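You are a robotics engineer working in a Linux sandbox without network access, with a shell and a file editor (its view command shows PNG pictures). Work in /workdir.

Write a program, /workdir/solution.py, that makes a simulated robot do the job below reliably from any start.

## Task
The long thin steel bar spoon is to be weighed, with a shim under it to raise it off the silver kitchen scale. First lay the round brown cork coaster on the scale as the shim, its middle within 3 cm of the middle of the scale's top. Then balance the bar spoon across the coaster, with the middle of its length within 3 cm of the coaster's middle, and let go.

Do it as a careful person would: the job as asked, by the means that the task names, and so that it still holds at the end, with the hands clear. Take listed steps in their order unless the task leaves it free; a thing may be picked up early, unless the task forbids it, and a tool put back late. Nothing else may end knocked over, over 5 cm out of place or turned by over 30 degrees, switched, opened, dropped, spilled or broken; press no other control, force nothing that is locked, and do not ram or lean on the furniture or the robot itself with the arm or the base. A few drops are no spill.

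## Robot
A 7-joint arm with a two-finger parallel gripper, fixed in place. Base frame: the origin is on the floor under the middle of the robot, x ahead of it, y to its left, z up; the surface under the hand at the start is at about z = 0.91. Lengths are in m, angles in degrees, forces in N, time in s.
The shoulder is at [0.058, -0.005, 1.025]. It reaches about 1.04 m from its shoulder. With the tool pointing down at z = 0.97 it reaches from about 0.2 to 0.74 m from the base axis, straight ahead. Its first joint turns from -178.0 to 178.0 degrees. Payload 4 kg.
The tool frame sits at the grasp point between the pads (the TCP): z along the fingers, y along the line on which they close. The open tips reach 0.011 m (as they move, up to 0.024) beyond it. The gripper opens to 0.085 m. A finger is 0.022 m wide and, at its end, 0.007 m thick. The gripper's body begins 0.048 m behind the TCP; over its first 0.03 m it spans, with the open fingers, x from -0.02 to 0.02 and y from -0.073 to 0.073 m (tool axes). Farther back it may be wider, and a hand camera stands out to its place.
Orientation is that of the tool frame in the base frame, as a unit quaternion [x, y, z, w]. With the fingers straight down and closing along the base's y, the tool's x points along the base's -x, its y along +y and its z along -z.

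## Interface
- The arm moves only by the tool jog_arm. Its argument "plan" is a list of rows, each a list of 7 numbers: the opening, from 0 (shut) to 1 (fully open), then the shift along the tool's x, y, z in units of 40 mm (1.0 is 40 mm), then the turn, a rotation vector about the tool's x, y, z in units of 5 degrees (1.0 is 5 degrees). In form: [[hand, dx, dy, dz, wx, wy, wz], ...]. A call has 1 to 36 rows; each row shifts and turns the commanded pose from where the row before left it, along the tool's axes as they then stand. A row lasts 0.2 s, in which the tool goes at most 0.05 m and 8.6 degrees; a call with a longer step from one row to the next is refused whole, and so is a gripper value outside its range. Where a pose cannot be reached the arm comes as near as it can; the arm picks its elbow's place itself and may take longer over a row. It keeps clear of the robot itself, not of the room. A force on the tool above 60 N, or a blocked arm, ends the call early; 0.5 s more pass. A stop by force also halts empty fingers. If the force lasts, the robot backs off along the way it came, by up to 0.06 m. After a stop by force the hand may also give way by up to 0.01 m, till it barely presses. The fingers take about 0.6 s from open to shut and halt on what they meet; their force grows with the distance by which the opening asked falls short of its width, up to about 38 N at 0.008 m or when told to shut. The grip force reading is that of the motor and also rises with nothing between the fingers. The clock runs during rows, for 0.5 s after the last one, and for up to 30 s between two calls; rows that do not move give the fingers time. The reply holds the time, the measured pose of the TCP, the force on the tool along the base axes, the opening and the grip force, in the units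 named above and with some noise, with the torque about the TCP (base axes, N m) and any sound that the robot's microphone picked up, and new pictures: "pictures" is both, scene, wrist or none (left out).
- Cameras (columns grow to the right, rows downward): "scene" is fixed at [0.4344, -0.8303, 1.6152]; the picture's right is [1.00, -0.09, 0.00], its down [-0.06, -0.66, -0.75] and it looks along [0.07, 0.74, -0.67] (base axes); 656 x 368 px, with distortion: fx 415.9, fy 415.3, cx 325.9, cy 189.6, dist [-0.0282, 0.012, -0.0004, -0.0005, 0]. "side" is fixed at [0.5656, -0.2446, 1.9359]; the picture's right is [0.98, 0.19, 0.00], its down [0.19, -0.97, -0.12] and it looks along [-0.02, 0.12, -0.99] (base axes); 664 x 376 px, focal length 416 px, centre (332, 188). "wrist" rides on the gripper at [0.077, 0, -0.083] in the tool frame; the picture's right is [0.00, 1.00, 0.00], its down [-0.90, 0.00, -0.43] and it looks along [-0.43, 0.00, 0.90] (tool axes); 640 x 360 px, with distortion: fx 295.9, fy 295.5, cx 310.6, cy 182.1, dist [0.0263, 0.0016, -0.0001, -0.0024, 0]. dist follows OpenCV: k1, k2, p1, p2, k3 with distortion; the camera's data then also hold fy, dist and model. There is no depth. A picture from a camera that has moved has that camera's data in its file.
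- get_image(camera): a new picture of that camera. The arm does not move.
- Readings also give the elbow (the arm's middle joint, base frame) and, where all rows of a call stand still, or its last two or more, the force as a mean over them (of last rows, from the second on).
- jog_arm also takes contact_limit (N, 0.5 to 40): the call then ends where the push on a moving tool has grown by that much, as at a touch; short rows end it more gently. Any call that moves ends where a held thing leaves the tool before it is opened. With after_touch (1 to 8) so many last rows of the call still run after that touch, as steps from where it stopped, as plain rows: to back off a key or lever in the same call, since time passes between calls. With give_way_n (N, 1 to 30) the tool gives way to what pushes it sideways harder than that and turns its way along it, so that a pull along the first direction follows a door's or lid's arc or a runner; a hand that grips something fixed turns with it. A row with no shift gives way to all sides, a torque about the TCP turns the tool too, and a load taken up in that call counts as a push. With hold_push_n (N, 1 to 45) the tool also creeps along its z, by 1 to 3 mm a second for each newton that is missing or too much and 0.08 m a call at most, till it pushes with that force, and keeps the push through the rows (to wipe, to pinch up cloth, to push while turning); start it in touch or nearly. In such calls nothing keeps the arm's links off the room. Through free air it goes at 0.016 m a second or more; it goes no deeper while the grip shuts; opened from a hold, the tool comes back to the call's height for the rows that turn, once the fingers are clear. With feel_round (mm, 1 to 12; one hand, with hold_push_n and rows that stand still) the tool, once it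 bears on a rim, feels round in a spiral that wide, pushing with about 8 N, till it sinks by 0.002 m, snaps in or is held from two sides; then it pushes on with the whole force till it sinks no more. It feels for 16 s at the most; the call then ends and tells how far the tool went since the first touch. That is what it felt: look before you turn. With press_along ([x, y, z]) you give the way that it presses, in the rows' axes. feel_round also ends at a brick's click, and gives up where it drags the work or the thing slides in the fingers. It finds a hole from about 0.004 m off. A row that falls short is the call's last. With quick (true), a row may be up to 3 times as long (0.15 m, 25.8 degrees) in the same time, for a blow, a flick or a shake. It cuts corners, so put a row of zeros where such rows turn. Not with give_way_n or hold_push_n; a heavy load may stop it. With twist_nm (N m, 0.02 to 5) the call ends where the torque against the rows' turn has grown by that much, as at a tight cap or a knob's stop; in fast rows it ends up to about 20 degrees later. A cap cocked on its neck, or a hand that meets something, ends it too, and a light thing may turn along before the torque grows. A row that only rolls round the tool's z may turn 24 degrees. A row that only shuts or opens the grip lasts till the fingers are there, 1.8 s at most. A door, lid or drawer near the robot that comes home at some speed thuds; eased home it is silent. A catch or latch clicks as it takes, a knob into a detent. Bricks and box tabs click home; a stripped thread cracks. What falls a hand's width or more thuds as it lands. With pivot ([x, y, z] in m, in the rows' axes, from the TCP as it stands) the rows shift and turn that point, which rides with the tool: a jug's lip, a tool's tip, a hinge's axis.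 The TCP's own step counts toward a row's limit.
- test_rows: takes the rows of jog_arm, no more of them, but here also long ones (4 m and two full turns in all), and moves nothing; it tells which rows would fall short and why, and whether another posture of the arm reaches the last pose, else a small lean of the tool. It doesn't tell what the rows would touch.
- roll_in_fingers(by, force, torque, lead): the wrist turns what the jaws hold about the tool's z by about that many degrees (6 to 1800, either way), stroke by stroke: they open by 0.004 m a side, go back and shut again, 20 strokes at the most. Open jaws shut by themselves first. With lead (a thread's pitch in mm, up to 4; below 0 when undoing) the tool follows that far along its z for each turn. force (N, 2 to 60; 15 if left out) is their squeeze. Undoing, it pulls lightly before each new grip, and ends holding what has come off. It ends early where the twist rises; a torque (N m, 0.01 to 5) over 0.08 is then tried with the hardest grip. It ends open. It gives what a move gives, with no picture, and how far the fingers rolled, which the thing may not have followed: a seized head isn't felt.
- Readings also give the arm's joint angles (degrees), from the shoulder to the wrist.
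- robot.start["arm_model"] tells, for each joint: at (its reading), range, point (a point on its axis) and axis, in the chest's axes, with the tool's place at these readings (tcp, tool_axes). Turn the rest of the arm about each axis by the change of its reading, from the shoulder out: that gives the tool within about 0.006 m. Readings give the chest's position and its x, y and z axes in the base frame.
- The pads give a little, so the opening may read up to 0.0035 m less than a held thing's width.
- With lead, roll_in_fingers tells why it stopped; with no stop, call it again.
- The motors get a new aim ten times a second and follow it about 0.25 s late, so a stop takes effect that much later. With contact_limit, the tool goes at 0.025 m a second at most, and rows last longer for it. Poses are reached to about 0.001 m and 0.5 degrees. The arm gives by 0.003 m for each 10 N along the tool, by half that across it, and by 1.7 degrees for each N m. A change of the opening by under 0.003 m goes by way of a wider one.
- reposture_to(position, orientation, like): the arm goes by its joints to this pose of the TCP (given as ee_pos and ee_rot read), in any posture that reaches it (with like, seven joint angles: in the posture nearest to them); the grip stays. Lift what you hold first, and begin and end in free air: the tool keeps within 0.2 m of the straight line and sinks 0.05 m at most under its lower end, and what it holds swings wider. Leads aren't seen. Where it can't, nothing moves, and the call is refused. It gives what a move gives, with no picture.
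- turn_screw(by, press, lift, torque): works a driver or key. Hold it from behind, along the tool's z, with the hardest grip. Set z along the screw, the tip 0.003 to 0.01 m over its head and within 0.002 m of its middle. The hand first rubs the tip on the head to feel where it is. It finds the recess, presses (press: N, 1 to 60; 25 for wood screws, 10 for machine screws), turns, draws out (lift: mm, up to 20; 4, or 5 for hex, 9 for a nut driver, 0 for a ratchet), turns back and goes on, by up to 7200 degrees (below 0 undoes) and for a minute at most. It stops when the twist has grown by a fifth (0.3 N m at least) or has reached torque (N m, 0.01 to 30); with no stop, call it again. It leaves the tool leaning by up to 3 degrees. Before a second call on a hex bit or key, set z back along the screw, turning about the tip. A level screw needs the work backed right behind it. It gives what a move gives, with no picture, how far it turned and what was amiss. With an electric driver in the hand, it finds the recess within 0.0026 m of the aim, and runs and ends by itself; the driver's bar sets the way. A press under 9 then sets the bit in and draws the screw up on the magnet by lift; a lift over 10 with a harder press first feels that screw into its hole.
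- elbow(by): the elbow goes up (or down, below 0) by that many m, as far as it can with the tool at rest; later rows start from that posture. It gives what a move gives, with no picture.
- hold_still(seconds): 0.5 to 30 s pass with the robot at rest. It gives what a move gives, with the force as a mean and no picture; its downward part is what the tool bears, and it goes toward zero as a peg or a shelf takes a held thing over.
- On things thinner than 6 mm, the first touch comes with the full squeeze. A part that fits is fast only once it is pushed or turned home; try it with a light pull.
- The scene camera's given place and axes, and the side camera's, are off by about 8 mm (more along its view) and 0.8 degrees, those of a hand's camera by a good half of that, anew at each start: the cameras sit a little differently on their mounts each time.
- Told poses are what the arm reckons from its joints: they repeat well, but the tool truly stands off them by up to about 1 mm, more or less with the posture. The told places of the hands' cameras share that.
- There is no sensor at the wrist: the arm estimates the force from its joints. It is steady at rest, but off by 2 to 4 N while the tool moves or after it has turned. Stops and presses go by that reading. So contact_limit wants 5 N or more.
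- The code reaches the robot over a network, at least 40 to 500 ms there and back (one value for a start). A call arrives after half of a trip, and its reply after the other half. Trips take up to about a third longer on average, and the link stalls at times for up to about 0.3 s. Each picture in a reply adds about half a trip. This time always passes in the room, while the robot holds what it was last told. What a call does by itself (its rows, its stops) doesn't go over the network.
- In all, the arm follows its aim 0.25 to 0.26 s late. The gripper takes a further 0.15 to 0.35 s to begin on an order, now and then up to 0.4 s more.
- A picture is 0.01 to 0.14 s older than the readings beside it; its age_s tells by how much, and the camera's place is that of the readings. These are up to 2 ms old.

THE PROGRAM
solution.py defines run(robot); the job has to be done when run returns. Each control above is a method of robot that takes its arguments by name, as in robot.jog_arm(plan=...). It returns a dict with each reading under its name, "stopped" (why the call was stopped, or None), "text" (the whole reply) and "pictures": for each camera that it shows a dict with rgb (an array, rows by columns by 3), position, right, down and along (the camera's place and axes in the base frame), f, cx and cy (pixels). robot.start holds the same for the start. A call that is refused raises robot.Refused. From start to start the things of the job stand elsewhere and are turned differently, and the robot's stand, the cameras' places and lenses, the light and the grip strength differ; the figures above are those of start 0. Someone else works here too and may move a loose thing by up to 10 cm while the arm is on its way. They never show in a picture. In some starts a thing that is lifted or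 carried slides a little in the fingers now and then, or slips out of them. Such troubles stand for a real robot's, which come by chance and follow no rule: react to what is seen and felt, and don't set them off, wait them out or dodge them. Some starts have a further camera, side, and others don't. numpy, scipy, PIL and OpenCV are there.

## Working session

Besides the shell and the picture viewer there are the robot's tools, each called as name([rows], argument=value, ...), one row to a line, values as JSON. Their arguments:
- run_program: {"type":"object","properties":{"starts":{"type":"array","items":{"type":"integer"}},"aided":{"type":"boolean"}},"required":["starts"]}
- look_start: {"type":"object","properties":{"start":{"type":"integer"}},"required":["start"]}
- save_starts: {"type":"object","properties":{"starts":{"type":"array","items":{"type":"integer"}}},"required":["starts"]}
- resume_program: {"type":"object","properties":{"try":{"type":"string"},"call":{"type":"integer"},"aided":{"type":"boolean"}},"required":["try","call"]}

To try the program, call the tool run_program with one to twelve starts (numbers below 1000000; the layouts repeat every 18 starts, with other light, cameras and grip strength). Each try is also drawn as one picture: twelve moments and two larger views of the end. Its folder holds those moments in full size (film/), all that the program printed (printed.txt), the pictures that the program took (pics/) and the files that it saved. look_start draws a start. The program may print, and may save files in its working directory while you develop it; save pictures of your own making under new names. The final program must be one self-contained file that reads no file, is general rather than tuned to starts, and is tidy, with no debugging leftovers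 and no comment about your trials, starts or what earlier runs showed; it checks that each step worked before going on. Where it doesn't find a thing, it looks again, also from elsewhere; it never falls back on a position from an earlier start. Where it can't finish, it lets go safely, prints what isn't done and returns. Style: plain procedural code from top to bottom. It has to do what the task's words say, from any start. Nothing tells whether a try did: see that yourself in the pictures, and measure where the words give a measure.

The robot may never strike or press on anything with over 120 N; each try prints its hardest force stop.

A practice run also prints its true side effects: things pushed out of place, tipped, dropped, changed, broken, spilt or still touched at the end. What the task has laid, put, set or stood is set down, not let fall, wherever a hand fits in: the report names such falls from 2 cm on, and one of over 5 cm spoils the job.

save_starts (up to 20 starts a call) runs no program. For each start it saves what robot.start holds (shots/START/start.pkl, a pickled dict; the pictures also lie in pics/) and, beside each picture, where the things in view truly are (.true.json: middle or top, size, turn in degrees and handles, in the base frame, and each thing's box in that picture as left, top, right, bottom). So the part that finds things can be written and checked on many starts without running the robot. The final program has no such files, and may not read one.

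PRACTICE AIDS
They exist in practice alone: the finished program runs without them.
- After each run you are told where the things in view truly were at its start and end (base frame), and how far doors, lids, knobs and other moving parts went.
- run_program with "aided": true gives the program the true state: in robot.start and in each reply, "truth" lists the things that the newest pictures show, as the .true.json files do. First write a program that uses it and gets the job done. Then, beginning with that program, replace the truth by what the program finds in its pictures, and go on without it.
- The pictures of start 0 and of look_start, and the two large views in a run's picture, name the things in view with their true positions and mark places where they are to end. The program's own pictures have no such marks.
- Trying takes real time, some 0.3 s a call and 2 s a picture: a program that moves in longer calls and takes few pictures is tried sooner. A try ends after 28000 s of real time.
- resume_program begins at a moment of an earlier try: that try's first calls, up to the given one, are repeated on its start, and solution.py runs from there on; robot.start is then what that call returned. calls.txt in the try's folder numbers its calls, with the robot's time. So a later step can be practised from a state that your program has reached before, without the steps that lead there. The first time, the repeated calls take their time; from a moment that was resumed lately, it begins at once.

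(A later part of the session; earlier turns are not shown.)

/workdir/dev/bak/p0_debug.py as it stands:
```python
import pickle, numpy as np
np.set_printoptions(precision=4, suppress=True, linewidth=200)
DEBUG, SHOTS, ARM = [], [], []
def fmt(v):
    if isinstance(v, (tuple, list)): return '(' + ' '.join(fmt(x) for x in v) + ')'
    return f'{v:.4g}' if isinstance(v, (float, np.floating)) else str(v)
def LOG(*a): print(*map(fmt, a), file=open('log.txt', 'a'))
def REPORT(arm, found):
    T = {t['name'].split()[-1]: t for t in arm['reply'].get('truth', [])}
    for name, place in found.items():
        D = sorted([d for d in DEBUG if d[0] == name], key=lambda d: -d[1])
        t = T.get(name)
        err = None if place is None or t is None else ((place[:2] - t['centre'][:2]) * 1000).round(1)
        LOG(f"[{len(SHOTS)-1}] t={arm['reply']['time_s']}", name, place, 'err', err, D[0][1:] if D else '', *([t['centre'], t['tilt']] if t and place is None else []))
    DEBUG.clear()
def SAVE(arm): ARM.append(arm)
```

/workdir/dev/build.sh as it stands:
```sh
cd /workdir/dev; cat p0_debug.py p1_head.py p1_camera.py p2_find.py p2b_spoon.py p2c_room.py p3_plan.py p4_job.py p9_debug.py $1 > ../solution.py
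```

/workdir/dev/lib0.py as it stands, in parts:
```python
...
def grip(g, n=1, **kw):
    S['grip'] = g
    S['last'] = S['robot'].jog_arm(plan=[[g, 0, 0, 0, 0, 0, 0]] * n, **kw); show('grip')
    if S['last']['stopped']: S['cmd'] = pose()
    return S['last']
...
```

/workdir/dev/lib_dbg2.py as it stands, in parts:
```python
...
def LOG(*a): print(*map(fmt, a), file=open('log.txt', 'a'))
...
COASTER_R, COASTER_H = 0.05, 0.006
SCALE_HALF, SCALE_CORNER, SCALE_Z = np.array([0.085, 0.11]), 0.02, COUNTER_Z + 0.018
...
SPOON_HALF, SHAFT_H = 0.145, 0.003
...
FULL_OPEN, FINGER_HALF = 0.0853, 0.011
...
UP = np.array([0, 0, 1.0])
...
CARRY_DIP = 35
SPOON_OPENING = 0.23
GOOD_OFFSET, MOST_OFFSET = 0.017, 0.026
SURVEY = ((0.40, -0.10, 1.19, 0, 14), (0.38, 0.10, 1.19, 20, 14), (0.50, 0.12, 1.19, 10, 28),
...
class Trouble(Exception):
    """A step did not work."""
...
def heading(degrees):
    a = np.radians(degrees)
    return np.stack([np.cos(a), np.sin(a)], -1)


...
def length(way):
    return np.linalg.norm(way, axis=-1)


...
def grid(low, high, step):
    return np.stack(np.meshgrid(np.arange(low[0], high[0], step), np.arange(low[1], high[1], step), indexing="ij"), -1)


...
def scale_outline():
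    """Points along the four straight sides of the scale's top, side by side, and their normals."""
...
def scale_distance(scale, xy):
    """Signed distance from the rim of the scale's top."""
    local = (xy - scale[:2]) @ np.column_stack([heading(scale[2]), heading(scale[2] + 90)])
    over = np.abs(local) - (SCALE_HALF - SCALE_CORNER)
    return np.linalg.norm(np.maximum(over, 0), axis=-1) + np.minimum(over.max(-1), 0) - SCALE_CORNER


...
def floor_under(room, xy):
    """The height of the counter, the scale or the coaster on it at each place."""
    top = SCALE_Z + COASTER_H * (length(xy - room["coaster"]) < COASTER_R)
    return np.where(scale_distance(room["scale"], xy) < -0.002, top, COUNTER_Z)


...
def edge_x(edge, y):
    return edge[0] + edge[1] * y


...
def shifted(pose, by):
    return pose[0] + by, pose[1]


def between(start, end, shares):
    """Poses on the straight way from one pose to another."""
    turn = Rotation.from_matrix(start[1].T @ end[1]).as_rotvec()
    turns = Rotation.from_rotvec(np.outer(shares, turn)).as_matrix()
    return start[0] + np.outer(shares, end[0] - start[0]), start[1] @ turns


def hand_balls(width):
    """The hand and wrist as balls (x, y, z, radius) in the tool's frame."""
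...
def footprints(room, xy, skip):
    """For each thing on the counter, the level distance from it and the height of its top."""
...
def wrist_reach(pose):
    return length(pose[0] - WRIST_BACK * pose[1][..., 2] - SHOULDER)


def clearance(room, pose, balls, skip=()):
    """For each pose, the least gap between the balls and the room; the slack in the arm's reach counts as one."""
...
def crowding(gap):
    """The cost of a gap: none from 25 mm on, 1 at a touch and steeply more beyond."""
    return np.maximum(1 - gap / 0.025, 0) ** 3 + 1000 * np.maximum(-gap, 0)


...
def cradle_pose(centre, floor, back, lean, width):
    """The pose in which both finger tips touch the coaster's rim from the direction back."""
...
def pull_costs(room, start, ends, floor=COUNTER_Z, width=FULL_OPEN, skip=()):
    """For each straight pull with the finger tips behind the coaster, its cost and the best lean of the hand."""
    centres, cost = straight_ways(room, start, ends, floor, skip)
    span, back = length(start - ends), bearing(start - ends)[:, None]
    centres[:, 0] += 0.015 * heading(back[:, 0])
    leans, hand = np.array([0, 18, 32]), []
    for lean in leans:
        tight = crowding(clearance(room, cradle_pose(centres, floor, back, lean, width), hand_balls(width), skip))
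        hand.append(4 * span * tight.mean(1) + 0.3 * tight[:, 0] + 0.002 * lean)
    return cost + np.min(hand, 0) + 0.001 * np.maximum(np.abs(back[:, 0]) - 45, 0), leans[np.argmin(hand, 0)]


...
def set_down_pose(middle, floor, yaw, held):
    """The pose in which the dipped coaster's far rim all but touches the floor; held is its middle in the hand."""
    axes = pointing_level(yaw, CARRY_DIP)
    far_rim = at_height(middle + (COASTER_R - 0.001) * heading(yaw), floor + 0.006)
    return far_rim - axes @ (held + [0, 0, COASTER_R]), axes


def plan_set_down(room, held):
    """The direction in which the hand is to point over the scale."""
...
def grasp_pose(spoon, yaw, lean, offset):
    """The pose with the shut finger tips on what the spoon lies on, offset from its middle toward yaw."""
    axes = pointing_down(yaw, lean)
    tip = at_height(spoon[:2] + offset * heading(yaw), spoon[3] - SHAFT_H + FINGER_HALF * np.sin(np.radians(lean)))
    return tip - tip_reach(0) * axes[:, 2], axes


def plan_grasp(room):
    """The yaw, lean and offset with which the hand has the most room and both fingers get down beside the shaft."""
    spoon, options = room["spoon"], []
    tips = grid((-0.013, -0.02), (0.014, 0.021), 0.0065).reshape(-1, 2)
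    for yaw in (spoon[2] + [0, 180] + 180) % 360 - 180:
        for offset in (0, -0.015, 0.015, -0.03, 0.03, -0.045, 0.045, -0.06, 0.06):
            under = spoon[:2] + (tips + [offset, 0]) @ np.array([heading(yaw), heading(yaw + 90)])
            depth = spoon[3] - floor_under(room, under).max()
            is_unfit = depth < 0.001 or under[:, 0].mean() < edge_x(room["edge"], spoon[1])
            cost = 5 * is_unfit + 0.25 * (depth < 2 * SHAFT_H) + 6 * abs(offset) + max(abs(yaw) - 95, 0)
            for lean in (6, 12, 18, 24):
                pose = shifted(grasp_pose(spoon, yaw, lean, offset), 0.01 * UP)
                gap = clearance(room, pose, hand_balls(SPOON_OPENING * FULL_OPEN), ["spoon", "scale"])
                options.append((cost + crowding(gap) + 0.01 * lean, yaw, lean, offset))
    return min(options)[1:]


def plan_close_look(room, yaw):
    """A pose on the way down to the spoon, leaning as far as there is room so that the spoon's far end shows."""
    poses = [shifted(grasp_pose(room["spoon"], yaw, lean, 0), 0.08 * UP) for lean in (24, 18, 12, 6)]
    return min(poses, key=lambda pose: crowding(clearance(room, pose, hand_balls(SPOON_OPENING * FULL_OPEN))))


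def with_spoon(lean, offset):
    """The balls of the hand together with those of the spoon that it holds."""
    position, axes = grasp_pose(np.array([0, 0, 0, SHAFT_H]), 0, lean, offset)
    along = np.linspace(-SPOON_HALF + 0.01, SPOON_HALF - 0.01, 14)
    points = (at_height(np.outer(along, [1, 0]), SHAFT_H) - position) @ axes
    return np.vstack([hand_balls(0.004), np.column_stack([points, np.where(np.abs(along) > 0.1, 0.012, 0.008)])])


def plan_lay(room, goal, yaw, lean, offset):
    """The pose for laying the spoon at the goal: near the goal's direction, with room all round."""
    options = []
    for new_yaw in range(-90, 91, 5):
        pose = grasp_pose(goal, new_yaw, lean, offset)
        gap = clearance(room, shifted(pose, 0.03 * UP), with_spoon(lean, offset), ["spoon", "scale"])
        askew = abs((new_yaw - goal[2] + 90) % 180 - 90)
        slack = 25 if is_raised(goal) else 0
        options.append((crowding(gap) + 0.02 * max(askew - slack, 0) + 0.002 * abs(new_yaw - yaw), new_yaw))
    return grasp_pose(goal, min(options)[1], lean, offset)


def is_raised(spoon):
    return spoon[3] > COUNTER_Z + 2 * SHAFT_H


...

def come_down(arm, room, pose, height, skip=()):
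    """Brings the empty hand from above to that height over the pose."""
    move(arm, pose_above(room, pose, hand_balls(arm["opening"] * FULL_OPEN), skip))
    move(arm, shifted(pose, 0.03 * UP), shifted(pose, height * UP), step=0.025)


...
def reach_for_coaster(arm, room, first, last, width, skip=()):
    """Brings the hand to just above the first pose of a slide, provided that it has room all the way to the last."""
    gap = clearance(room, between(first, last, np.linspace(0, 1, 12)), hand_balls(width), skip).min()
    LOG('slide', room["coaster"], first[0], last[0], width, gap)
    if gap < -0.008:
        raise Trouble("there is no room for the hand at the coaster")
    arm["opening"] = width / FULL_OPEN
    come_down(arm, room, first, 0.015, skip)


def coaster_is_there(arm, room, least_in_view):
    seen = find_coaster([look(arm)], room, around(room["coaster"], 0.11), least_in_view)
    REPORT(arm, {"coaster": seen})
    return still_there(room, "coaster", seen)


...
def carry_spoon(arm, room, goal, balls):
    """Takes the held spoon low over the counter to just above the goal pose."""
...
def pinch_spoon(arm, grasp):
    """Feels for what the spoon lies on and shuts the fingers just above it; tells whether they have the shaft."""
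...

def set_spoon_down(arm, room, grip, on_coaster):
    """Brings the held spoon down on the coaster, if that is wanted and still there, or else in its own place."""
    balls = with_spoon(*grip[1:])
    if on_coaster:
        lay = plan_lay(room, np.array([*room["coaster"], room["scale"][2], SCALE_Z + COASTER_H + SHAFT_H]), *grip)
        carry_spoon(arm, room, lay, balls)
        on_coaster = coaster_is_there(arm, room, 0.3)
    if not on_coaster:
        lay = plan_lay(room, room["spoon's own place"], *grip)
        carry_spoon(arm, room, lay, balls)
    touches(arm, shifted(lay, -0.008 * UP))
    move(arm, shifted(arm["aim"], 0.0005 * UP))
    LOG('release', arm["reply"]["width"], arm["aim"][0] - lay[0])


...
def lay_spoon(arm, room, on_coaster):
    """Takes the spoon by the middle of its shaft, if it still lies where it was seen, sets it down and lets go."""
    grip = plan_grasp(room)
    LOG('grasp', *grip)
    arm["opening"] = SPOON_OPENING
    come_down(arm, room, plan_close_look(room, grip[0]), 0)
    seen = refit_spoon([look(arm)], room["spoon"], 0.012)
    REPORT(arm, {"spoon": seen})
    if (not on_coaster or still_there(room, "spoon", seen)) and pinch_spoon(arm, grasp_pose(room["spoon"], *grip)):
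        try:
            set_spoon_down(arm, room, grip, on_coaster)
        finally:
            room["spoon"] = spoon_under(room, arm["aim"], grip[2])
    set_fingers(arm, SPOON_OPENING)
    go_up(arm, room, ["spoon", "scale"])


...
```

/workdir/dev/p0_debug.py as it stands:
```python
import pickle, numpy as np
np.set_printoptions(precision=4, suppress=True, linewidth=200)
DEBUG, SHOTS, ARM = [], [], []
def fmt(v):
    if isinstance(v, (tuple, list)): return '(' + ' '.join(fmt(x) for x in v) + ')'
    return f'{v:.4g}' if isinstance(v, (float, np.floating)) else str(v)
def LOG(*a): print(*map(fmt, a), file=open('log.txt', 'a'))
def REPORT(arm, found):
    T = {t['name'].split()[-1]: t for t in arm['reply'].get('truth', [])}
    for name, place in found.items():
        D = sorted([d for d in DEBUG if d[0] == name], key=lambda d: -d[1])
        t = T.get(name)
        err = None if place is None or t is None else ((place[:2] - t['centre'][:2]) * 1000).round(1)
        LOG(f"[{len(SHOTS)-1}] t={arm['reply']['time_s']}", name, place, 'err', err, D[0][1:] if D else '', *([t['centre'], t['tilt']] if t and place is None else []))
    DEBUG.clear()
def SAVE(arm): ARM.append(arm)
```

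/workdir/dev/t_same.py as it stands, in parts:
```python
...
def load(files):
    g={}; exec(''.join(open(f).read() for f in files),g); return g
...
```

```bash
cd /workdir/dev; python - <<'EOF'
p=open('p3_plan.py').read()
old='''    leans, hand = np.array([0, 18, 32]), []
    for lean in leans:
        tight = crowding(clearance(room, cradle_pose(centres, floor, back, lean, width), hand_balls(width), skip))
        hand.append(4 * span * tight.mean(1) + 0.3 * tight[:, 0] + 0.002 * lean)
'''
new='''    leans, hand = np.array([0, 18, 32]), []
    for lean, risk_of_riding_up in zip(leans, (0, 0.04, 0.4)):
        tight = crowding(clearance(room, cradle_pose(centres, floor, back, lean, width), hand_balls(width), skip))
        hand.append(4 * span * tight.mean(1) + 0.3 * tight[:, 0] + risk_of_riding_up)
'''
assert old in p
open('p3_plan.py','w').write(p.replace(old,new))
EOF
sh build.sh; cp ../solution.py lib_dbg2.py
cat > t_mc3.py <<'EOF'
import sys,time
exec(open(sys.argv[1]).read())
import pickle
np.set_printoptions(precision=3,suppress=True)
rooms=pickle.load(open('rooms.pkl','rb'))
def spoon_pts(s): return s[:2]+np.linspace(-0.145,0.145,30)[:,None]*heading(s[2])
def scale_pts(s):
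    p,_=scale_outline(); return s[:2]+p@np.array([heading(s[2]),heading(s[2]+90)])
def ok(room,pts,skip):
    d=np.min([d for d,_ in footprints(room,pts,skip)[:len(footprints(room,pts,skip))]],0)
    ins=pts[:,0]-room['edge'][0]
    return d.min()>0.002 and ins.min()>0.0 and ins.max()<0.6 and pts[:,1].min()>-0.56
for n,room in rooms.items():
    rng=np.random.default_rng(n); out={'spoon':[], 'scale':[]}
    for what in ('spoon','scale'):
        k=0
        for i in range(400):
            r=dict(room); s=np.array(room[what],float); s[:2]+=rng.uniform(0.04,0.1)*heading(rng.uniform(0,360)); 
            if what=='spoon':
                if not ok(room,spoon_pts(s),['spoon']) or length(spoon_pts(s)-room['coaster']).min()<0.055: continue
            else:
                far=dict(room); far['scale']=np.array([5,5,0.])
                if not ok(far,scale_pts(s),['scale']) or scale_distance(s,room['coaster'])<0.05: continue
            r[what]=s; k+=1
            held=np.array([0.0,0.0,0.04])
            gaps=[]
            yaw=plan_set_down(r,held); pose=set_down_pose(r['scale'][:2],SCALE_Z,yaw,held)
            gaps.append(clearance(r,pose,hand_balls(0.025),['scale']))
            r['coaster']=r['scale'][:2]
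            g=plan_grasp(r); pose=shifted(grasp_pose(r['spoon'],*g),0.003*UP)
            gaps.append(clearance(r,pose,hand_balls(0.02),['spoon']))
            gaps.append(clearance(r,plan_close_look(r,g[0]),hand_balls(0.02)))
            lay=plan_lay(r,np.array([*r['coaster'],r['scale'][2],SCALE_Z+COASTER_H+SHAFT_H]),*g)
            gaps.append(clearance(r,shifted(lay,0.03*UP),with_spoon(*g[1:]),['spoon','scale']))
            gaps=np.array(gaps)
            if gaps.min()<0: print('   ',n,what,s,(gaps*1000).round(),np.round(g,3),round(float(wrist_reach(set_down_pose(r['scale'][:2],SCALE_Z,yaw,held))),3))
            out[what].append(gaps.min()<0)
            if k==25: break
    print(n,{k:(int(sum(v)),len(v)) for k,v in out.items()},flush=True)
EOF
export OMP_NUM_THREADS=1; (timeout 570 python t_mc2.py lib_dbg2.py 1 12 > mc1.txt 2>&1 &) ; timeout 400 python t_mc3.py lib_dbg2.py; sleep 100; sed 's/array//g' mc1.txt
```

```text
    0 spoon [0.806 0.051 0.    0.913] [ 41.  -9. -31.  90.] [ 0.   24.   -0.06] 0.481
    0 spoon [0.797 0.068 0.    0.913] [ 41.   5. -29.  90.] [ 0.   24.   -0.06] 0.481
    0 spoon [0.673 0.148 0.    0.913] [41. -3. 74. 66.] [0. 6. 0.] 0.481
    0 spoon [0.829 0.085 0.    0.913] [41.  5. -2. 84.] [ 0.   24.    0.03] 0.481
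    0 spoon [0.668 0.149 0.    0.913] [41. -3. 74. 66.] [0. 6. 0.] 0.481
    0 spoon [0.783 0.053 0.    0.913] [ 41.  -1. -30.  90.] [ 0.   24.   -0.06] 0.481
    0 spoon [0.779 0.057 0.    0.913] [ 41.   5. -30.  90.] [ 0.   24.   -0.06] 0.481
    0 spoon [0.752 0.058 0.    0.913] [ 41.  20. -13.  90.] [ 0.   24.   -0.06] 0.481
    0 spoon [0.779 0.079 0.    0.913] [ 41.  12. -17.  90.] [ 0.   12.   -0.06] 0.481
    0 spoon [0.8   0.063 0.    0.913] [ 41.   0. -31.  90.] [ 0.   24.   -0.06] 0.481
    0 spoon [0.794 0.078 0.    0.913] [ 41.  13. -20.  90.] [ 0.   24.   -0.06] 0.481
    0 scale [  0.63   -0.394 101.   ] [46. 15. 27. -6.] [0. 6. 0.] 0.526
    0 scale [  0.633  -0.401 101.   ] [ 46.  15.  27. -12.] [0. 6. 0.] 0.533
0 {'spoon': (11, 25), 'scale': (2, 25)}
    1 spoon [0.801 0.052 0.    0.913] [39. 11. -7. 81.] [ 0.   24.   -0.06] 0.477
    1 spoon [0.78  0.059 0.    0.913] [39. 14. -2. 47.] [ 0.    6.   -0.06] 0.477
    1 spoon [0.748 0.016 0.    0.913] [ 39.  17. -14.  81.] [ 0.   24.   -0.06] 0.477
    1 spoon [0.801 0.036 0.    0.913] [ 39.   2. -23.  44.] [ 0.   24.    0.06] 0.477
    1 spoon [0.781 0.011 0.    0.913] [ 39.  -5. -30.  81.] [ 0.   24.   -0.06] 0.477
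    1 spoon [0.735 0.003 0.    0.913] [39. 20. -3. 81.] [ 0.   24.   -0.06] 0.477
    1 spoon [0.755 0.03  0.    0.913] [ 39.  16. -14.  81.] [ 0.    24.    -0.045] 0.477
    1 spoon [0.751 0.025 0.    0.913] [ 39.  14. -12.  81.] [ 0.    24.    -0.045] 0.477
    1 scale [  0.642  -0.382 -86.   ] [ 39.  22.  32. -10.] [0. 6. 0.] 0.524
    1 scale [  0.647  -0.367 -86.   ] [39. 22. 32. -6.] [0. 6. 0.] 0.515
    1 scale [  0.662  -0.36  -86.   ] [ 39.  22.  32. -14.] [0. 6. 0.] 0.519
    1 scale [  0.662  -0.392 -86.   ] [ 39.  22.  32. -30.] [0. 6. 0.] 0.543
1 {'spoon': (8, 25), 'scale': (4, 25)}
    2 spoon [0.537 0.152 0.    0.913] [45. -3. 74. 86.] [0. 6. 0.] 0.472
2 {'spoon': (1, 25), 'scale': (0, 25)}
    3 spoon [0.853 0.13  0.    0.913] [ 21.  16. -21.  54.] [ 0.    24.    -0.015] 0.482
    3 spoon [0.87  0.052 0.    0.913] [ 21.  27. -27.  54.] [ 0.   24.   -0.03] 0.482
    3 spoon [0.767 0.154 0.    0.913] [21. -2. 50. 37.] [ 0. 12.  0.] 0.482
    3 spoon [0.842 0.109 0.    0.913] [21. 18. -8. 54.] [ 0. 24.  0.] 0.482
    3 spoon [0.861 0.042 0.    0.913] [ 21.  22. -18.  54.] [ 0.    24.    -0.015] 0.482
    3 spoon [0.805 0.157 0.    0.913] [21. -2. 16. 46.] [ 0. 18.  0.] 0.482
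    3 spoon [0.863 0.131 0.    0.913] [ 21.  15. -31.  54.] [ 0.   24.   -0.03] 0.482
    3 spoon [0.831 0.13  0.    0.913] [21. 16. -1. 54.] [ 0. 24.  0.] 0.482
    3 spoon [0.768 0.154 0.    0.913] [21. -2. 49. 37.] [ 0. 12.  0.] 0.482
    3 spoon [0.814 0.147 0.    0.913] [21. -1. 10. 54.] [ 0. 24.  0.] 0.482
    3 spoon [0.833 0.155 0.    0.913] [21. -1. -9. 54.] [ 0. 24.  0.] 0.482
    3 spoon [0.864 0.061 0.    0.913] [ 21.  17. -22.  54.] [ 0.    24.    -0.015] 0.482
3 {'spoon': (12, 25), 'scale': (0, 25)}
    4 spoon [0.614 0.107 0.    0.913] [24. -3. 74. 49.] [0. 6. 0.] 0.486
4 {'spoon': (1, 25), 'scale': (0, 25)}
    5 spoon [0.703 0.11  0.    0.913] [28. -3. 74. 71.] [0. 6. 0.] 0.475
    5 spoon [0.685 0.104 0.    0.913] [28. -2. 74. 71.] [0. 6. 0.] 0.475
    5 spoon [0.659 0.112 0.    0.913] [28. -3. 74. 71.] [0. 6. 0.] 0.475
    5 scale [ 0.655 -0.346 92.   ] [37. 53. 74. -2.] [0. 6. 0.] 0.504
5 {'spoon': (3, 25), 'scale': (1, 25)}
6 {'spoon': (0, 25), 'scale': (0, 25)}
7 {'spoon': (0, 25), 'scale': (0, 25)}
    8 spoon [ 0.777 -0.093  0.     0.913] [ 25.  14. -14.  89.] [ 0.   12.   -0.06] 0.486
    8 spoon [ 0.75  -0.102  0.     0.913] [25. 16. -4. 88.] [ 0.   18.   -0.03] 0.486
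8 {'spoon': (2, 25), 'scale': (0, 25)}
    9 spoon [ 0.814 -0.042  0.     0.913] [ 79.  -3. -31.  88.] [ 0.   24.   -0.06] 0.491
    9 spoon [ 0.798 -0.025  0.     0.913] [ 79.  20. -16.  88.] [ 0.   24.   -0.06] 0.491
    9 spoon [ 0.784 -0.043  0.     0.913] [79. 17. -8. 88.] [ 0.   24.   -0.06] 0.491
9 {'spoon': (3, 25), 'scale': (0, 25)}
    10 spoon [0.671 0.159 0.    0.913] [69. -3. 74. 51.] [0. 6. 0.] 0.477
10 {'spoon': (1, 25), 'scale': (0, 25)}
    11 spoon [0.641 0.149 0.    0.913] [34. -3. 74. 50.] [0. 6. 0.] 0.48
    11 spoon [0.578 0.149 0.    0.913] [34. -3. 74. 50.] [0. 6. 0.] 0.48
11 {'spoon': (2, 25), 'scale': (0, 25)}
    12 spoon [0.542 0.198 0.    0.913] [64. -3. 74. 34.] [0. 6. 0.] 0.483
    12 spoon [0.58  0.205 0.    0.913] [64. -3. 74. 34.] [0. 6. 0.] 0.483
    12 spoon [0.518 0.198 0.    0.913] [64. -3. 74. 34.] [0. 6. 0.] 0.483
    12 spoon [0.541 0.203 0.    0.913] [64. -3. 74. 34.] [0. 6. 0.] 0.483
    12 spoon [0.604 0.2   0.    0.913] [64. -3. 74. 34.] [0. 6. 0.] 0.483
    12 spoon [0.591 0.205 0.    0.913] [64. -3. 74. 34.] [0. 6. 0.] 0.483
12 {'spoon': (6, 25), 'scale': (0, 25)}
    13 spoon [0.656 0.15  0.    0.913] [64. -3. 74. 53.] [0. 6. 0.] 0.473
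13 {'spoon': (1, 25), 'scale': (0, 25)}
    14 spoon [0.59  0.112 0.    0.913] [49. -3. 74. 39.] [0. 6. 0.] 0.472
14 {'spoon': (1, 25), 'scale': (0, 25)}
    15 spoon [0.742 0.203 0.    0.913] [26. -2. 57. 68.] [ 0. 12.  0.] 0.485
15 {'spoon': (1, 25), 'scale': (0, 25)}
    16 spoon [0.496 0.153 0.    0.913] [83. -3. 74. 59.] [0. 6. 0.] 0.474
    16 spoon [0.528 0.153 0.    0.913] [83. -3. 74. 59.] [0. 6. 0.] 0.474
16 {'spoon': (2, 25), 'scale': (0, 25)}
    17 spoon [0.762 0.149 0.    0.913] [87. -2. 56. 85.] [ 0. 12.  0.] 0.482
    17 spoon [0.73  0.158 0.    0.913] [87. -3. 74. 86.] [0. 6. 0.] 0.482
17 {'spoon': (2, 25), 'scale': (0, 25)}
BASE 1 [(([ 0.445, -0.04 ]), 9, 0, 51, 75, 0.3)]
1 [ 0.506 -0.03 ] bad 0
BASE 3 [(([ 0.445, -0.04 ]), 6, 0, 22, 33, 0.3)]
3 [ 0.657 -0.016] bad 0
BASE 5 [(([ 0.445, -0.13 ]), 0, 18, 31, 47, 0.2)]
5 [ 0.649 -0.13 ] bad 0
BASE 7 [(([ 0.59, -0.18]), -66, 0, 23, 32, 6.0), (([ 0.395, -0.16 ]), -6, 18, 2, 6, 7.4)]
   7 [ 0.681 -0.293] [0. 6.] [(([ 0.548, -0.176]), 'DRAG', 0, 28, 22, 12, 8.8), (([ 0.395, -0.16 ]), -6, 0, 0, 6, 7.1)]
   7 [ 0.632 -0.161] [-1.  3.] [(([ 0.395, -0.17 ]), 2, 18, -1, 3, 7.4)]
7 [ 0.619 -0.246] bad 1
BASE 9 [(([0.604, 0.061]), 'DRAG', 0, 28, 28, 34, 7.1), (([ 0.395, -0.02 ]), 21, 0, 17, 20, 0.2)]
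   9 [0.922 0.026] [ 6. 15.] [(([0.771, 0.074]), 'DRAG', 0, 45, 28, 15, 6.9), (([0.395, 0.03 ]), 7, 18, 6, 25, 5.9)]
```

```bash
cd /workdir/runs; grep -H "DOUBT" 0*/log.txt | grep -v "^02[0-3]" | cut -c1-170 | head -30; echo; grep -H "^grasp" 0*/log.txt | awk '{print $3,$4}' | sort | uniq -c; cd ../dev; cat p2b_spoon.py | sed -n 1,174p | grep -n "def \|\"\"\"" 
```

```text
017_start78/log.txt:DOUBT coaster [ 0.4297 -0.1634] [ 0.4036 -0.0978] None
017_start80/log.txt:DOUBT coaster [ 0.5956 -0.1025] [ 0.5524 -0.134 ] None
017_start82/log.txt:DOUBT scale None [ 0.5508 -0.2787] None
019_start85/log.txt:DOUBT coaster None [ 0.5561 -0.0414] None
019_start87/log.txt:DOUBT coaster None [0.4962 0.0921] None
019_start91/log.txt:DOUBT coaster [0.5246 0.0211] [ 0.506  -0.0313] None
027_start244/log.txt:DOUBT coaster None [ 0.5806 -0.0343] None
035_start135/log.txt:DOUBT coaster None [ 0.4872 -0.1283] None

      1 12 -0.03
      7 12 0
      6 18 0
      2 24 0
     45 6 0
9:def thin_line(grey, step):
10:    """Up to 1 where a thin line with like sides runs down the picture: lighter, darker or rippled by a twist."""
11:    def running_mean(image, reach):
14:    def over_sides(image):
23:def mean_picture(shots, cells, z):
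29:def oval_profile(edges, middle, half_axes):
30:    """How well the edges follow an oval, for each shift of it along the strip; both hold doubled angles."""
39:def strip_along(shots, z, middle, turn):
40:    """Lays a narrow strip on the thin line near a rough one: its middle, direction, picture and what is in view."""
54:def line_profiles(picture, seen, low, high):
55:    """For each shift along the strip, how clearly a shaft runs from low to high, and a line on past both ends."""
62:    def stretch(profile, start, end):
70:def spoon_along(shots, z, middle, turn):
71:    """Fits the spoon to a rough line: the quality of the fit, and its middle with the direction of its bowl."""
88:def shaft_along(shots, z, middle, turn):
89:    """Fits the shaft alone to a rough line: the quality of the fit, its vaguer middle and its direction."""
99:def long_lines(shots, z, area):
100:    """The middles and directions of the clearest thin lines about as long as the spoon's shaft."""
124:def floor_under(room, xy):
125:    """The height of the counter, the scale or the coaster on it at each place."""
130:def resting_height(room, spoon):
131:    """The height of the shaft's middle where it rests on the highest things under its two halves."""
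138:def settled(shots, room, spoon):
139:    """The spoon moved along the line of sight to the height at which it would rest there."""
147:def refit_spoon(shots, spoon, reach):
148:    """The spoon fitted anew, if it shows at least faintly within reach of this place; else None."""
153:def find_spoon(shots, room, area):
154:    """The middle of the spoon's length, the direction of its bowl and the height of its shaft, or None."""
167:def find_shaft(shots, room):
168:    """The spoon near where it was last, judged by its shaft alone; None if no such line shows there."""
```

```bash
cd /workdir/runs; cut -c1-200 017_start82/log.txt | head -30; sed -n 120,174p ../dev/p2b_spoon.py; cat ../dev/x_fault.py | head -60
```

```text
[8] t=28.7 edge [0.3809 0.0042] err None (1 0.76)
[8] t=28.7 scale [ 0.5509 -0.278  23.154 ] err [ 0.9 -2. ] (0.72 [ 0.5509 -0.278  23.154 ] 0.72 1 1)
[8] t=28.7 coaster [ 0.5801 -0.0347] err [ 1.1 -1.7] (0.97 [ 0.5801 -0.0347] 0.916 0.99 0.05 1 1)
[8] t=28.7 spoon [ 0.6438  0.0644 -0.0628  0.913 ] err [-1.2 -0.6] (0.64 [0.649 0.065 0.354] 0.913 0.98 0.05 0.47)
posts ([ 0.7299 -0.091 ] [ 0.8259 -0.325 ])
[9] t=61.9 coaster [ 0.5803 -0.0346] err [ 1.3 -1.6] (0.98 [ 0.5803 -0.0346] 0.916 1 0.04 1 1)
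[9] t=61.9 scale None err None (0.26 [ 0.5657 -0.3116 22.9251] 0.34 0.49 0.77) (0.55 -0.276 0.919) 0
[10] t=67.8 scale [ 0.5509 -0.2788 23.323 ] err [ 0.9 -2.8] (0.72 [ 0.5509 -0.2788 23.323 ] 0.72 0.96 1)
slide [ 0.5803 -0.0346] [ 0.3948 -0.13  ] 27.2 0 0.02171
[11] t=76.4 coaster [ 0.5804 -0.0348] err [ 1.4 -1.8] (1 [ 0.5804 -0.0348] 0.916 1 -0 0.25 1)
[12] t=87.7 coaster [ 0.3952 -0.131 ] err [ 1.2 -2. ] (0.89 [ 0.3952 -0.131 ] 0.916 0.99 0.2 1 1)
[12] t=87.7 scale None err None (0.43 [ 0.5501 -0.2781 23.3608] 0.43 0.54 1) (0.55 -0.276 0.919) 0
[13] t=94.5 scale [ 0.5508 -0.2787 23.2644] err [ 0.8 -2.7] (0.75 [ 0.5508 -0.2787 23.2644] 0.76 0.96 0.99)
pinch (0 40) [ 0.3952 -0.131 ] [0.3809 0.0042]
scale_from_hand [ 0.5486 -0.2796 22.5695] [ 0.5508 -0.2787 23.2644] 0.15 1 0.0061
DOUBT scale None [ 0.5508 -0.2787] None
[15] t=144.9 scale [ 0.5512 -0.2787 23.3508] err [ 1.2 -2.7] (0.73 [ 0.5512 -0.2787 23.3508] 0.73 0.96 1)
[16] t=149.7 coaster [ 0.4308 -0.1301] err [ 0.8 -2.1] (0.9 [ 0.4308 -0.1301] 0.916 0.99 0.09 1 0.95)
[16] t=149.7 scale [ 0.5502 -0.2782 23.2555] err [ 0.2 -2.2] (0.68 [ 0.5502 -0.2782 23.2555] 0.68 0.62 1)
slide [ 0.4308 -0.1301] [ 0.3947 -0.15  ] 28.84 0 0.0161
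stopped stopped in row 4: the force on the tool changed by as much as was asked; the commanded pose now lies on the row's line, as far along as the tool got [ 0.4754 -0.105   0.9267] 0.0851
[17] t=163.1 coaster [ 0.4586 -0.0755] err [ 0.6 -1.5] (0.96 [ 0.4586 -0.0755] 0.916 1 0.07 1 1)
[17] t=163.1 scale [ 0.5502 -0.2782 23.2758] err [ 0.2 -2.2] (0.69 [ 0.5502 -0.2782 23.2758] 0.69 0.65 1)
slide [ 0.4586 -0.0755] [ 0.395 -0.08 ] 4.085 0 0.0407
[18] t=171.8 coaster [ 0.4586 -0.0743] err [ 0.6 -0.3] (1 [ 0.4586 -0.0743] 0.916 1 0 0.25 1)
[19] t=179.8 coaster [ 0.3968 -0.0817] err [ 0.8 -1.7] (0.91 [ 0.3968 -0.0817] 0.916 0.99 0.16 1 1)
[19] t=179.8 scale None err None (0.34 [ 0.55   -0.2778 23.1815] 0.34 0.49 1) (0.55 -0.276 0.919) 0
[20] t=187.0 scale [ 0.5508 -0.2787 23.4198] err [ 0.8 -2.7] (0.73 [ 0.5508 -0.2787 23.4198] 0.73 0.95 1)
pinch (0 40) [ 0.3968 -0.0817] [0.3809 0.0042]
scale_from_hand [ 0.5492 -0.2794 23.0407] [ 0.5508 -0.2787 23.4198] 0.1625 0.8462 0.0061
            chosen.append((middle, turn))
    return chosen


def floor_under(room, xy):
    """The height of the counter, the scale or the coaster on it at each place."""
    top = SCALE_Z + COASTER_H * (length(xy - room["coaster"]) < COASTER_R)
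    return np.where(scale_distance(room["scale"], xy) < -0.002, top, COUNTER_Z)


def resting_height(room, spoon):
    """The height of the shaft's middle where it rests on the highest things under its two halves."""
    along = np.linspace(-SPOON_HALF, SPOON_HALF, 30)
    tops = floor_under(room, spoon[:2] + np.outer(along, heading(spoon[2])))
    before, after = along[:15, None], along[15:]
    return ((tops[:15, None] * after - tops[15:] * before) / (after - before)).max() + SHAFT_H


def settled(shots, room, spoon):
    """The spoon moved along the line of sight to the height at which it would rest there."""
    eye = np.mean([shot["eye"] for shot in shots], 0)
    for _ in range(2):
        z = resting_height(room, spoon)
        spoon = np.array([*(spoon[:2] + (eye[:2] - spoon[:2]) * (z - spoon[3]) / (eye[2] - spoon[3])), spoon[2], z])
    return spoon


def refit_spoon(shots, spoon, reach):
    """The spoon fitted anew, if it shows at least faintly within reach of this place; else None."""
    quality, fit = spoon_along(shots, spoon[3], spoon[:2], spoon[2])
    return np.append(fit, spoon[3]) if quality > 0.07 and length(fit[:2] - spoon[:2]) < reach else None


def find_spoon(shots, room, area):
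    """The middle of the spoon's length, the direction of its bowl and the height of its shaft, or None."""
    unmoved = refit_spoon(shots, room["spoon"], 0.012) if "spoon" in room else None
    if unmoved is not None:
        return unmoved
    fits = []
    for z in SHAFT_HEIGHTS:
        _, spoon = max((spoon_along(shots, z, *line) for line in long_lines(shots, z, area)), key=lambda fit: fit[0])
        quality, spoon = spoon_along(shots, z, spoon[:2], spoon[2])
        fits.append((quality, np.append(spoon, z)))
    quality, spoon = max(fits, key=lambda fit: fit[0])
    return refit_spoon(shots, settled(shots, room, spoon), 0.025) if quality > 0.15 else None


def find_shaft(shots, room):
    """The spoon near where it was last, judged by its shaft alone; None if no such line shows there."""
    last = room["spoon"][:2]
    fits = [(*shaft_along(shots, z, *line), z)
            for z in SHAFT_HEIGHTS for line in long_lines(shots, z, around(last, 0.27))]
    quality, spoon, z = max(fits, key=lambda fit: fit[0] - 4 * max(length(fit[1][:2] - last) - 0.1, 0))
    is_near = length(spoon[:2] - last) < 0.16
    return settled(shots, room, np.append(spoon, z)) if quality > 0.38 and is_near else None
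FAULTS = @@
ST = {}
_survey, _move, _lay_spoon, _still = survey, move, lay_spoon, still_there
def survey(arm, room):
    _survey(arm, room)
    if 'fault' not in ST:
        ST['room'] = room
        key = min(FAULTS, key=lambda k: length(room['scale'][:2] - k)); ST['fault'] = list(FAULTS[key]); LOG('FAULT plan', ST['fault'])
def move(arm, *poses, step=0.04):
    f = ST.get('fault') and ST['fault'][0]
    if f and holds(arm) and f[0] in ('dropc', 'drops'):
        level = arm['aim'][1][2, 2] > -0.7
        if level == (f[0] == 'dropc') and step > 0.02:
            if len(poses) == 2: _move(arm, poses[0], step=step)
            P, A = between(arm['aim'], poses[-1], np.linspace(0, 1, 60))
            c = P + (0.045 * A[:, :, 2] if level else 0)
            k = np.argmax(scale_distance(ST['room']['scale'], c[:, :2]) < f[1])
            _move(arm, (P[k], A[k]), step=step); ST['fault'].pop(0)
            set_fingers(arm, 0.25)
            if level: _move(arm, shifted(arm['aim'], -0.025 * A[k][:, 2]), step=0.04)
            set_fingers(arm, 0); LOG('FAULT dropped', P[k], arm['reply']['width'])
            raise Trouble('injected slip')
    _move(arm, *poses, step=step)
def lay_spoon(arm, room, on_coaster):
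    f = ST['fault'] and ST['fault'][0]
    if f and f[0] == 'offs':
        ST['fault'].pop(0); room['spoon'] = room['spoon'] + [*(f[1] * heading(room['spoon'][2])), 0, 0]; LOG('FAULT off', f)
    _lay_spoon(arm, room, on_coaster)
    if f and f[0] == 'shove':
        ST['fault'].pop(0); LOG('FAULT shove')
        global MOST_OFFSET
        goal = room['coaster'] + 0.035 * heading(room['spoon'][2] + 180)
        slide_coaster(arm, room, goal, SCALE_Z)
def still_there(room, name, seen):
    f = ST['fault'] and ST['fault'][0]
    if f and f[0] == 'doubt' and holds(ARM[0]) and name == 'coaster':
        ST['fault'].pop(0); seen = None
    return _still(room, name, seen)
```

```bash
cd /workdir/dev; python - <<'EOF'
p=open('p3_plan.py').read()
a=p.index('def plan_grasp'); b=p.index('def with_spoon')
p=p[:a]+'''def plan_grasp(room, goal):
    """The yaw, lean and offset with which both fingers get down beside the shaft, with room there and at the goal."""
    spoon, options = room["spoon"], []
    tips = grid((-0.013, -0.02), (0.014, 0.021), 0.0065).reshape(-1, 2)
    lean_costs = {lean: 0.01 * lean + plan_lay(room, goal, 0, lean, 0)[0] for lean in SPOON_LEANS}
    for yaw, offset in product((spoon[2] + [0, 180] + 180) % 360 - 180, 0.015 * np.arange(-6, 7)):
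        under = spoon[:2] + (tips + [offset, 0]) @ np.array([heading(yaw), heading(yaw + 90)])
        depth = spoon[3] - floor_under(room, under).max()
        is_unfit = depth < 0.001 or under[:, 0].mean() < edge_x(room["edge"], spoon[1])
        cost = 5 * is_unfit + 0.25 * (depth < 2 * SHAFT_H) + 6 * abs(offset) + max(abs(yaw) - 95, 0)
        for lean in SPOON_LEANS:
            pose = shifted(grasp_pose(spoon, yaw, lean, offset), 0.01 * UP)
            gap = clearance(room, pose, hand_balls(SPOON_OPENING * FULL_OPEN), ["spoon", "scale"])
            options.append((cost + crowding(gap) + lean_costs[lean], yaw, lean, offset))
    return min(options)[1:]


def plan_close_look(room, yaw, offset):
    """A pose on the way down to the spoon, leaning as far as there is room so that the spoon's far end shows."""
    poses = [shifted(grasp_pose(room["spoon"], yaw, lean, along), 0.08 * UP)
             for along in (0, offset, offset - 0.03) for lean in SPOON_LEANS[::-1]]
    return min(poses, key=lambda pose: crowding(clearance(room, pose, hand_balls(SPOON_OPENING * FULL_OPEN))))


'''+p[b:]
old=p[p.index('def plan_lay'):p.index('def is_raised')]
new=old.replace('"""The pose for laying the spoon at the goal: near the goal\'s direction, with room all round."""','"""The cost and the pose of laying the spoon at the goal: near the goal\'s direction, with room all round."""').replace("    return grasp_pose(goal, min(options)[1], lean, offset)","    cost, new_yaw = min(options)\n    return cost, grasp_pose(goal, new_yaw, lean, offset)")
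assert new!=old
p=p.replace(old,new)
open('p3_plan.py','w').write(p)

h=open('p1_head.py').read()
h=h.replace('SPOON_OPENING = 0.23\n','SPOON_OPENING, SPOON_LEANS = 0.23, (6, 12, 18, 24)\n')
open('p1_head.py','w').write(h)

j=open('p4_job.py').read()
def rep(a,b):
    global j
    assert a in j, a
    j=j.replace(a,b)
rep('''def come_down(arm, room, pose, height, skip=()):''','''def demand_room(room, poses, width, skip):
    gap = np.min(clearance(room, poses, hand_balls(width), skip))
    LOG('room', gap)
    if gap < -0.008:
        raise Trouble("there is no room for the hand")


def come_down(arm, room, pose, height, skip=()):''')
rep('''    gap = clearance(room, between(first, last, np.linspace(0, 1, 12)), hand_balls(width), skip).min()
    LOG('slide', room["coaster"], first[0], last[0], width, gap)
    if gap < -0.008:
        raise Trouble("there is no room for the hand at the coaster")
''','''    LOG('slide', room["coaster"], first[0], last[0], width)
    demand_room(room, between(first, last, np.linspace(0, 1, 12)), width, skip)
''')
rep('''def set_spoon_down(arm, room, grip, on_coaster):''','''def spoon_goal(room, on_coaster):
    if on_coaster:
        return np.array([*room["coaster"], room["scale"][2], SCALE_Z + COASTER_H + SHAFT_H])
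    return room["spoon's own place"]


def set_spoon_down(arm, room, grip, on_coaster):''')
rep('''    if on_coaster:
        lay = plan_lay(room, np.array([*room["coaster"], room["scale"][2], SCALE_Z + COASTER_H + SHAFT_H]), *grip)
        carry_spoon(arm, room, lay, balls)
        on_coaster = coaster_is_there(arm, room, 0.3)
    if not on_coaster:
        lay = plan_lay(room, room["spoon's own place"], *grip)
        carry_spoon(arm, room, lay, balls)
''','''    lay = plan_lay(room, spoon_goal(room, on_coaster), *grip)[1]
    carry_spoon(arm, room, lay, balls)
    if on_coaster and not coaster_is_there(arm, room, 0.3):
        lay = plan_lay(room, spoon_goal(room, False), *grip)[1]
        carry_spoon(arm, room, lay, balls)
''')
rep('''    grip = plan_grasp(room)
    LOG('grasp', *grip)
    arm["opening"] = SPOON_OPENING
    come_down(arm, room, plan_close_look(room, grip[0]), 0)
''','''    grip = plan_grasp(room, spoon_goal(room, on_coaster))
    grasp = grasp_pose(room["spoon"], *grip)
    LOG('grasp', *grip)
    demand_room(room, shifted(grasp, 0.01 * UP), SPOON_OPENING * FULL_OPEN, ["spoon", "scale"])
    arm["opening"] = SPOON_OPENING
    come_down(arm, room, plan_close_look(room, grip[0], grip[2]), 0)
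''')
rep('and pinch_spoon(arm, grasp_pose(room["spoon"], *grip)):','and pinch_spoon(arm, grasp):')
open('p4_job.py','w').write(j)

s=open('t_mc3.py').read()
s=s.replace("g=plan_grasp(r);","g=plan_grasp(r,spoon_goal(r,True));").replace("plan_close_look(r,g[0])","plan_close_look(r,g[0],g[2])").replace("SHAFT_H]),*g)","SHAFT_H]),*g)[1]")
s=s.replace("if gaps.min()<0: print","if gaps.min()<-0.0035 or abs(g[2])>0.07: print")
s=s.replace("    rng=np.random.default_rng(n); out","    r=dict(room); r['coaster']=r['scale'][:2]; print('BASE',n,np.round(plan_grasp(r,spoon_goal(r,True)),3))\n    rng=np.random.default_rng(n); out")
open('t_mc3.py','w').write(s)
EOF
sh build.sh; cp ../solution.py lib_dbg2.py; OMP_NUM_THREADS=1 timeout 560 python t_mc3.py lib_dbg2.py
```

```text
BASE 0 [0. 6. 0.]
    0 spoon [0.806 0.051 0.    0.913] [41.  1. 47. 90.] [ 0.   24.   -0.09] 0.481
    0 spoon [0.797 0.068 0.    0.913] [41. 14. 48. 90.] [ 0.    24.    -0.075] 0.481
    0 spoon [0.829 0.085 0.    0.913] [41. 12. 37. 90.] [ 0.   24.   -0.09] 0.481
    0 spoon [0.783 0.053 0.    0.913] [41. 16. 42. 90.] [ 0.   24.   -0.09] 0.481
    0 spoon [0.779 0.057 0.    0.913] [41. 22. 47. 90.] [ 0.   24.   -0.09] 0.481
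    0 spoon [0.8   0.063 0.    0.913] [41. 14. 29. 90.] [ 0.   24.   -0.09] 0.481
    0 spoon [0.794 0.078 0.    0.913] [41. 12. 26. 90.] [ 0.    12.    -0.075] 0.481
0 {'spoon': (2, 25), 'scale': (0, 25)}
BASE 1 [ 0. 12.  0.]
    1 spoon [0.801 0.052 0.    0.913] [39. 18. 48. 81.] [ 0.    18.    -0.075] 0.477
    1 spoon [0.801 0.036 0.    0.913] [39. 11. 28. 81.] [ 0.   12.   -0.09] 0.477
    1 spoon [0.781 0.011 0.    0.913] [39. 12. 39. 81.] [ 0.   24.   -0.09] 0.477
1 {'spoon': (0, 25), 'scale': (0, 25)}
BASE 2 [0. 6. 0.]
2 {'spoon': (1, 25), 'scale': (0, 25)}
BASE 3 [ 0. 18.  0.]
3 {'spoon': (5, 25), 'scale': (0, 25)}
BASE 4 [0. 6. 0.]
4 {'spoon': (1, 25), 'scale': (0, 25)}
BASE 5 [0. 6. 0.]
5 {'spoon': (3, 25), 'scale': (0, 25)}
BASE 6 [ 0. 12.  0.]
6 {'spoon': (0, 25), 'scale': (0, 25)}
BASE 7 [0. 6. 0.]
7 {'spoon': (0, 25), 'scale': (0, 25)}
BASE 8 [ 0. 12.  0.]
8 {'spoon': (0, 25), 'scale': (0, 25)}
BASE 9 [ 0. 18.  0.]
    9 spoon [ 0.814 -0.042  0.     0.913] [79. 18. 47. 88.] [ 0.   24.   -0.09] 0.491
9 {'spoon': (0, 25), 'scale': (0, 25)}
BASE 10 [0. 6. 0.]
10 {'spoon': (1, 25), 'scale': (0, 25)}
BASE 11 [0. 6. 0.]
11 {'spoon': (2, 25), 'scale': (0, 25)}
BASE 12 [0. 6. 0.]
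12 {'spoon': (6, 25), 'scale': (0, 25)}
BASE 13 [0. 6. 0.]
13 {'spoon': (1, 25), 'scale': (0, 25)}
BASE 14 [0. 6. 0.]
14 {'spoon': (1, 25), 'scale': (0, 25)}
BASE 15 [0. 6. 0.]
15 {'spoon': (1, 25), 'scale': (0, 25)}
BASE 16 [0. 6. 0.]
16 {'spoon': (2, 25), 'scale': (0, 25)}
BASE 17 [ 0. 12.  0.]
17 {'spoon': (2, 25), 'scale': (0, 25)}
```

```bash
cd /workdir/dev; sed -n 85,131p ../runs/041_start153/calls.txt | tr '\n' ';'; cat > x_off.py <<'EOF'
_plan_grasp = plan_grasp
def plan_grasp(room, goal):
    g = _plan_grasp(room, goal)
    return (g[0], 24, -0.09)
EOF
sh build.sh x_off.py
```

```text
85 238.5 s jog_arm;86 241.5 s jog_arm;87 243.7 s jog_arm;88 245.2 s jog_arm;89 246.1 s jog_arm;90 248.1 s jog_arm;91 249.0 s jog_arm;92 250.3 s jog_arm;93 252.0 s jog_arm;94 253.6 s jog_arm;95 254.6 s jog_arm;96 261.1 s reposture_to;97 263.1 s jog_arm;98 267.0 s jog_arm;99 268.3 s jog_arm;100 269.6 s jog_arm;101 272.3 s jog_arm;102 276.2 s jog_arm;103 277.1 s jog_arm;104 278.7 s jog_arm;105 279.9 s jog_arm;106 282.4 s jog_arm;107 285.3 s jog_arm;108 286.6 s jog_arm;109 288.1 s jog_arm;110 299.4 s reposture_to;111 300.9 s jog_arm;112 301.8 s jog_arm;113 307.9 s jog_arm;114 308.7 s jog_arm;115 310.4 s jog_arm;116 312.1 s jog_arm;117 312.9 s jog_arm;118 314.6 s jog_arm;119 316.4 s jog_arm;120 317.2 s jog_arm;121 318.5 s jog_arm;122 320.2 s jog_arm;123 326.9 s jog_arm;124 327.8 s jog_arm;125 330.6 s jog_arm;126 331.4 s jog_arm;127 332.8 s jog_arm;128 334.0 s jog_arm;129 335.6 s jog_arm;130 337.2 s jog_arm;131 338.1 s jog_arm;
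```

resume_program(try="041_start153", call=110, aided=true)

```text
start 153: the program ran to its end; ended at 397 s after 40 calls; force stops 0; side effects: none; picture: runs/042_start153/film.png
truly, at the start (base frame, m): coaster middle [0.85, 0.068, 0.913], turned -180.0 degrees; kitchen scale middle [0.55, -0.374, 0.919], turned -46.0 degrees; bar spoon middle [0.715, -0.033, 0.914], turned 0.0 degrees; tall glass middle [0.81, -0.09, 0.985], turned -90.0 degrees
truly, at the end (base frame, m): coaster middle [0.55, -0.374, 0.931], turned 141.0 degrees; kitchen scale middle [0.55, -0.374, 0.919], turned -46.0 degrees; bar spoon middle [0.551, -0.373, 0.936], turned -25.0 degrees; kitchen scale tare button middle [0.527, -0.473, 0.929], slid to -0.0 (shut 0.0, open 0.002); pineapple middle [0.85, -0.33, 1.045], turned -90.0 degrees; top back bar drawer middle [0.625, -0.192, 0.787], slid to 0.0 (shut 0.0, open 0.475); tall glass middle [0.81, -0.09, 0.985], turned -90.0 degrees
truly, parts that move: top back bar drawer slides from 0 (shut) to 475 (open) mm: 0 at the start, 0 to 0 on the way, 0 at the end; tap spout turns from 0 (shut) to 60 (open) degrees: 0 at the start, 0 to 0 on the way, 0 at the end; kitchen scale tare button slides from 0 (shut) to 2 (open) mm: -0 at the start, -0 to -0 on the way, -0 at the end; tap lever turns from 0 (shut) to 40 (open) degrees: 0 at the start, 0 to 0 on the way, 0 at the end; second back bar drawer slides from 0 (shut) to 475 (open) mm: 0 at the start, 0 to 0 on the way, 0 at the end
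Done: the coaster lies on the middle of the scale, with the spoon balanced across it.
```

```bash
cd /workdir/dev; sh build.sh
```

```text
(no output)
```

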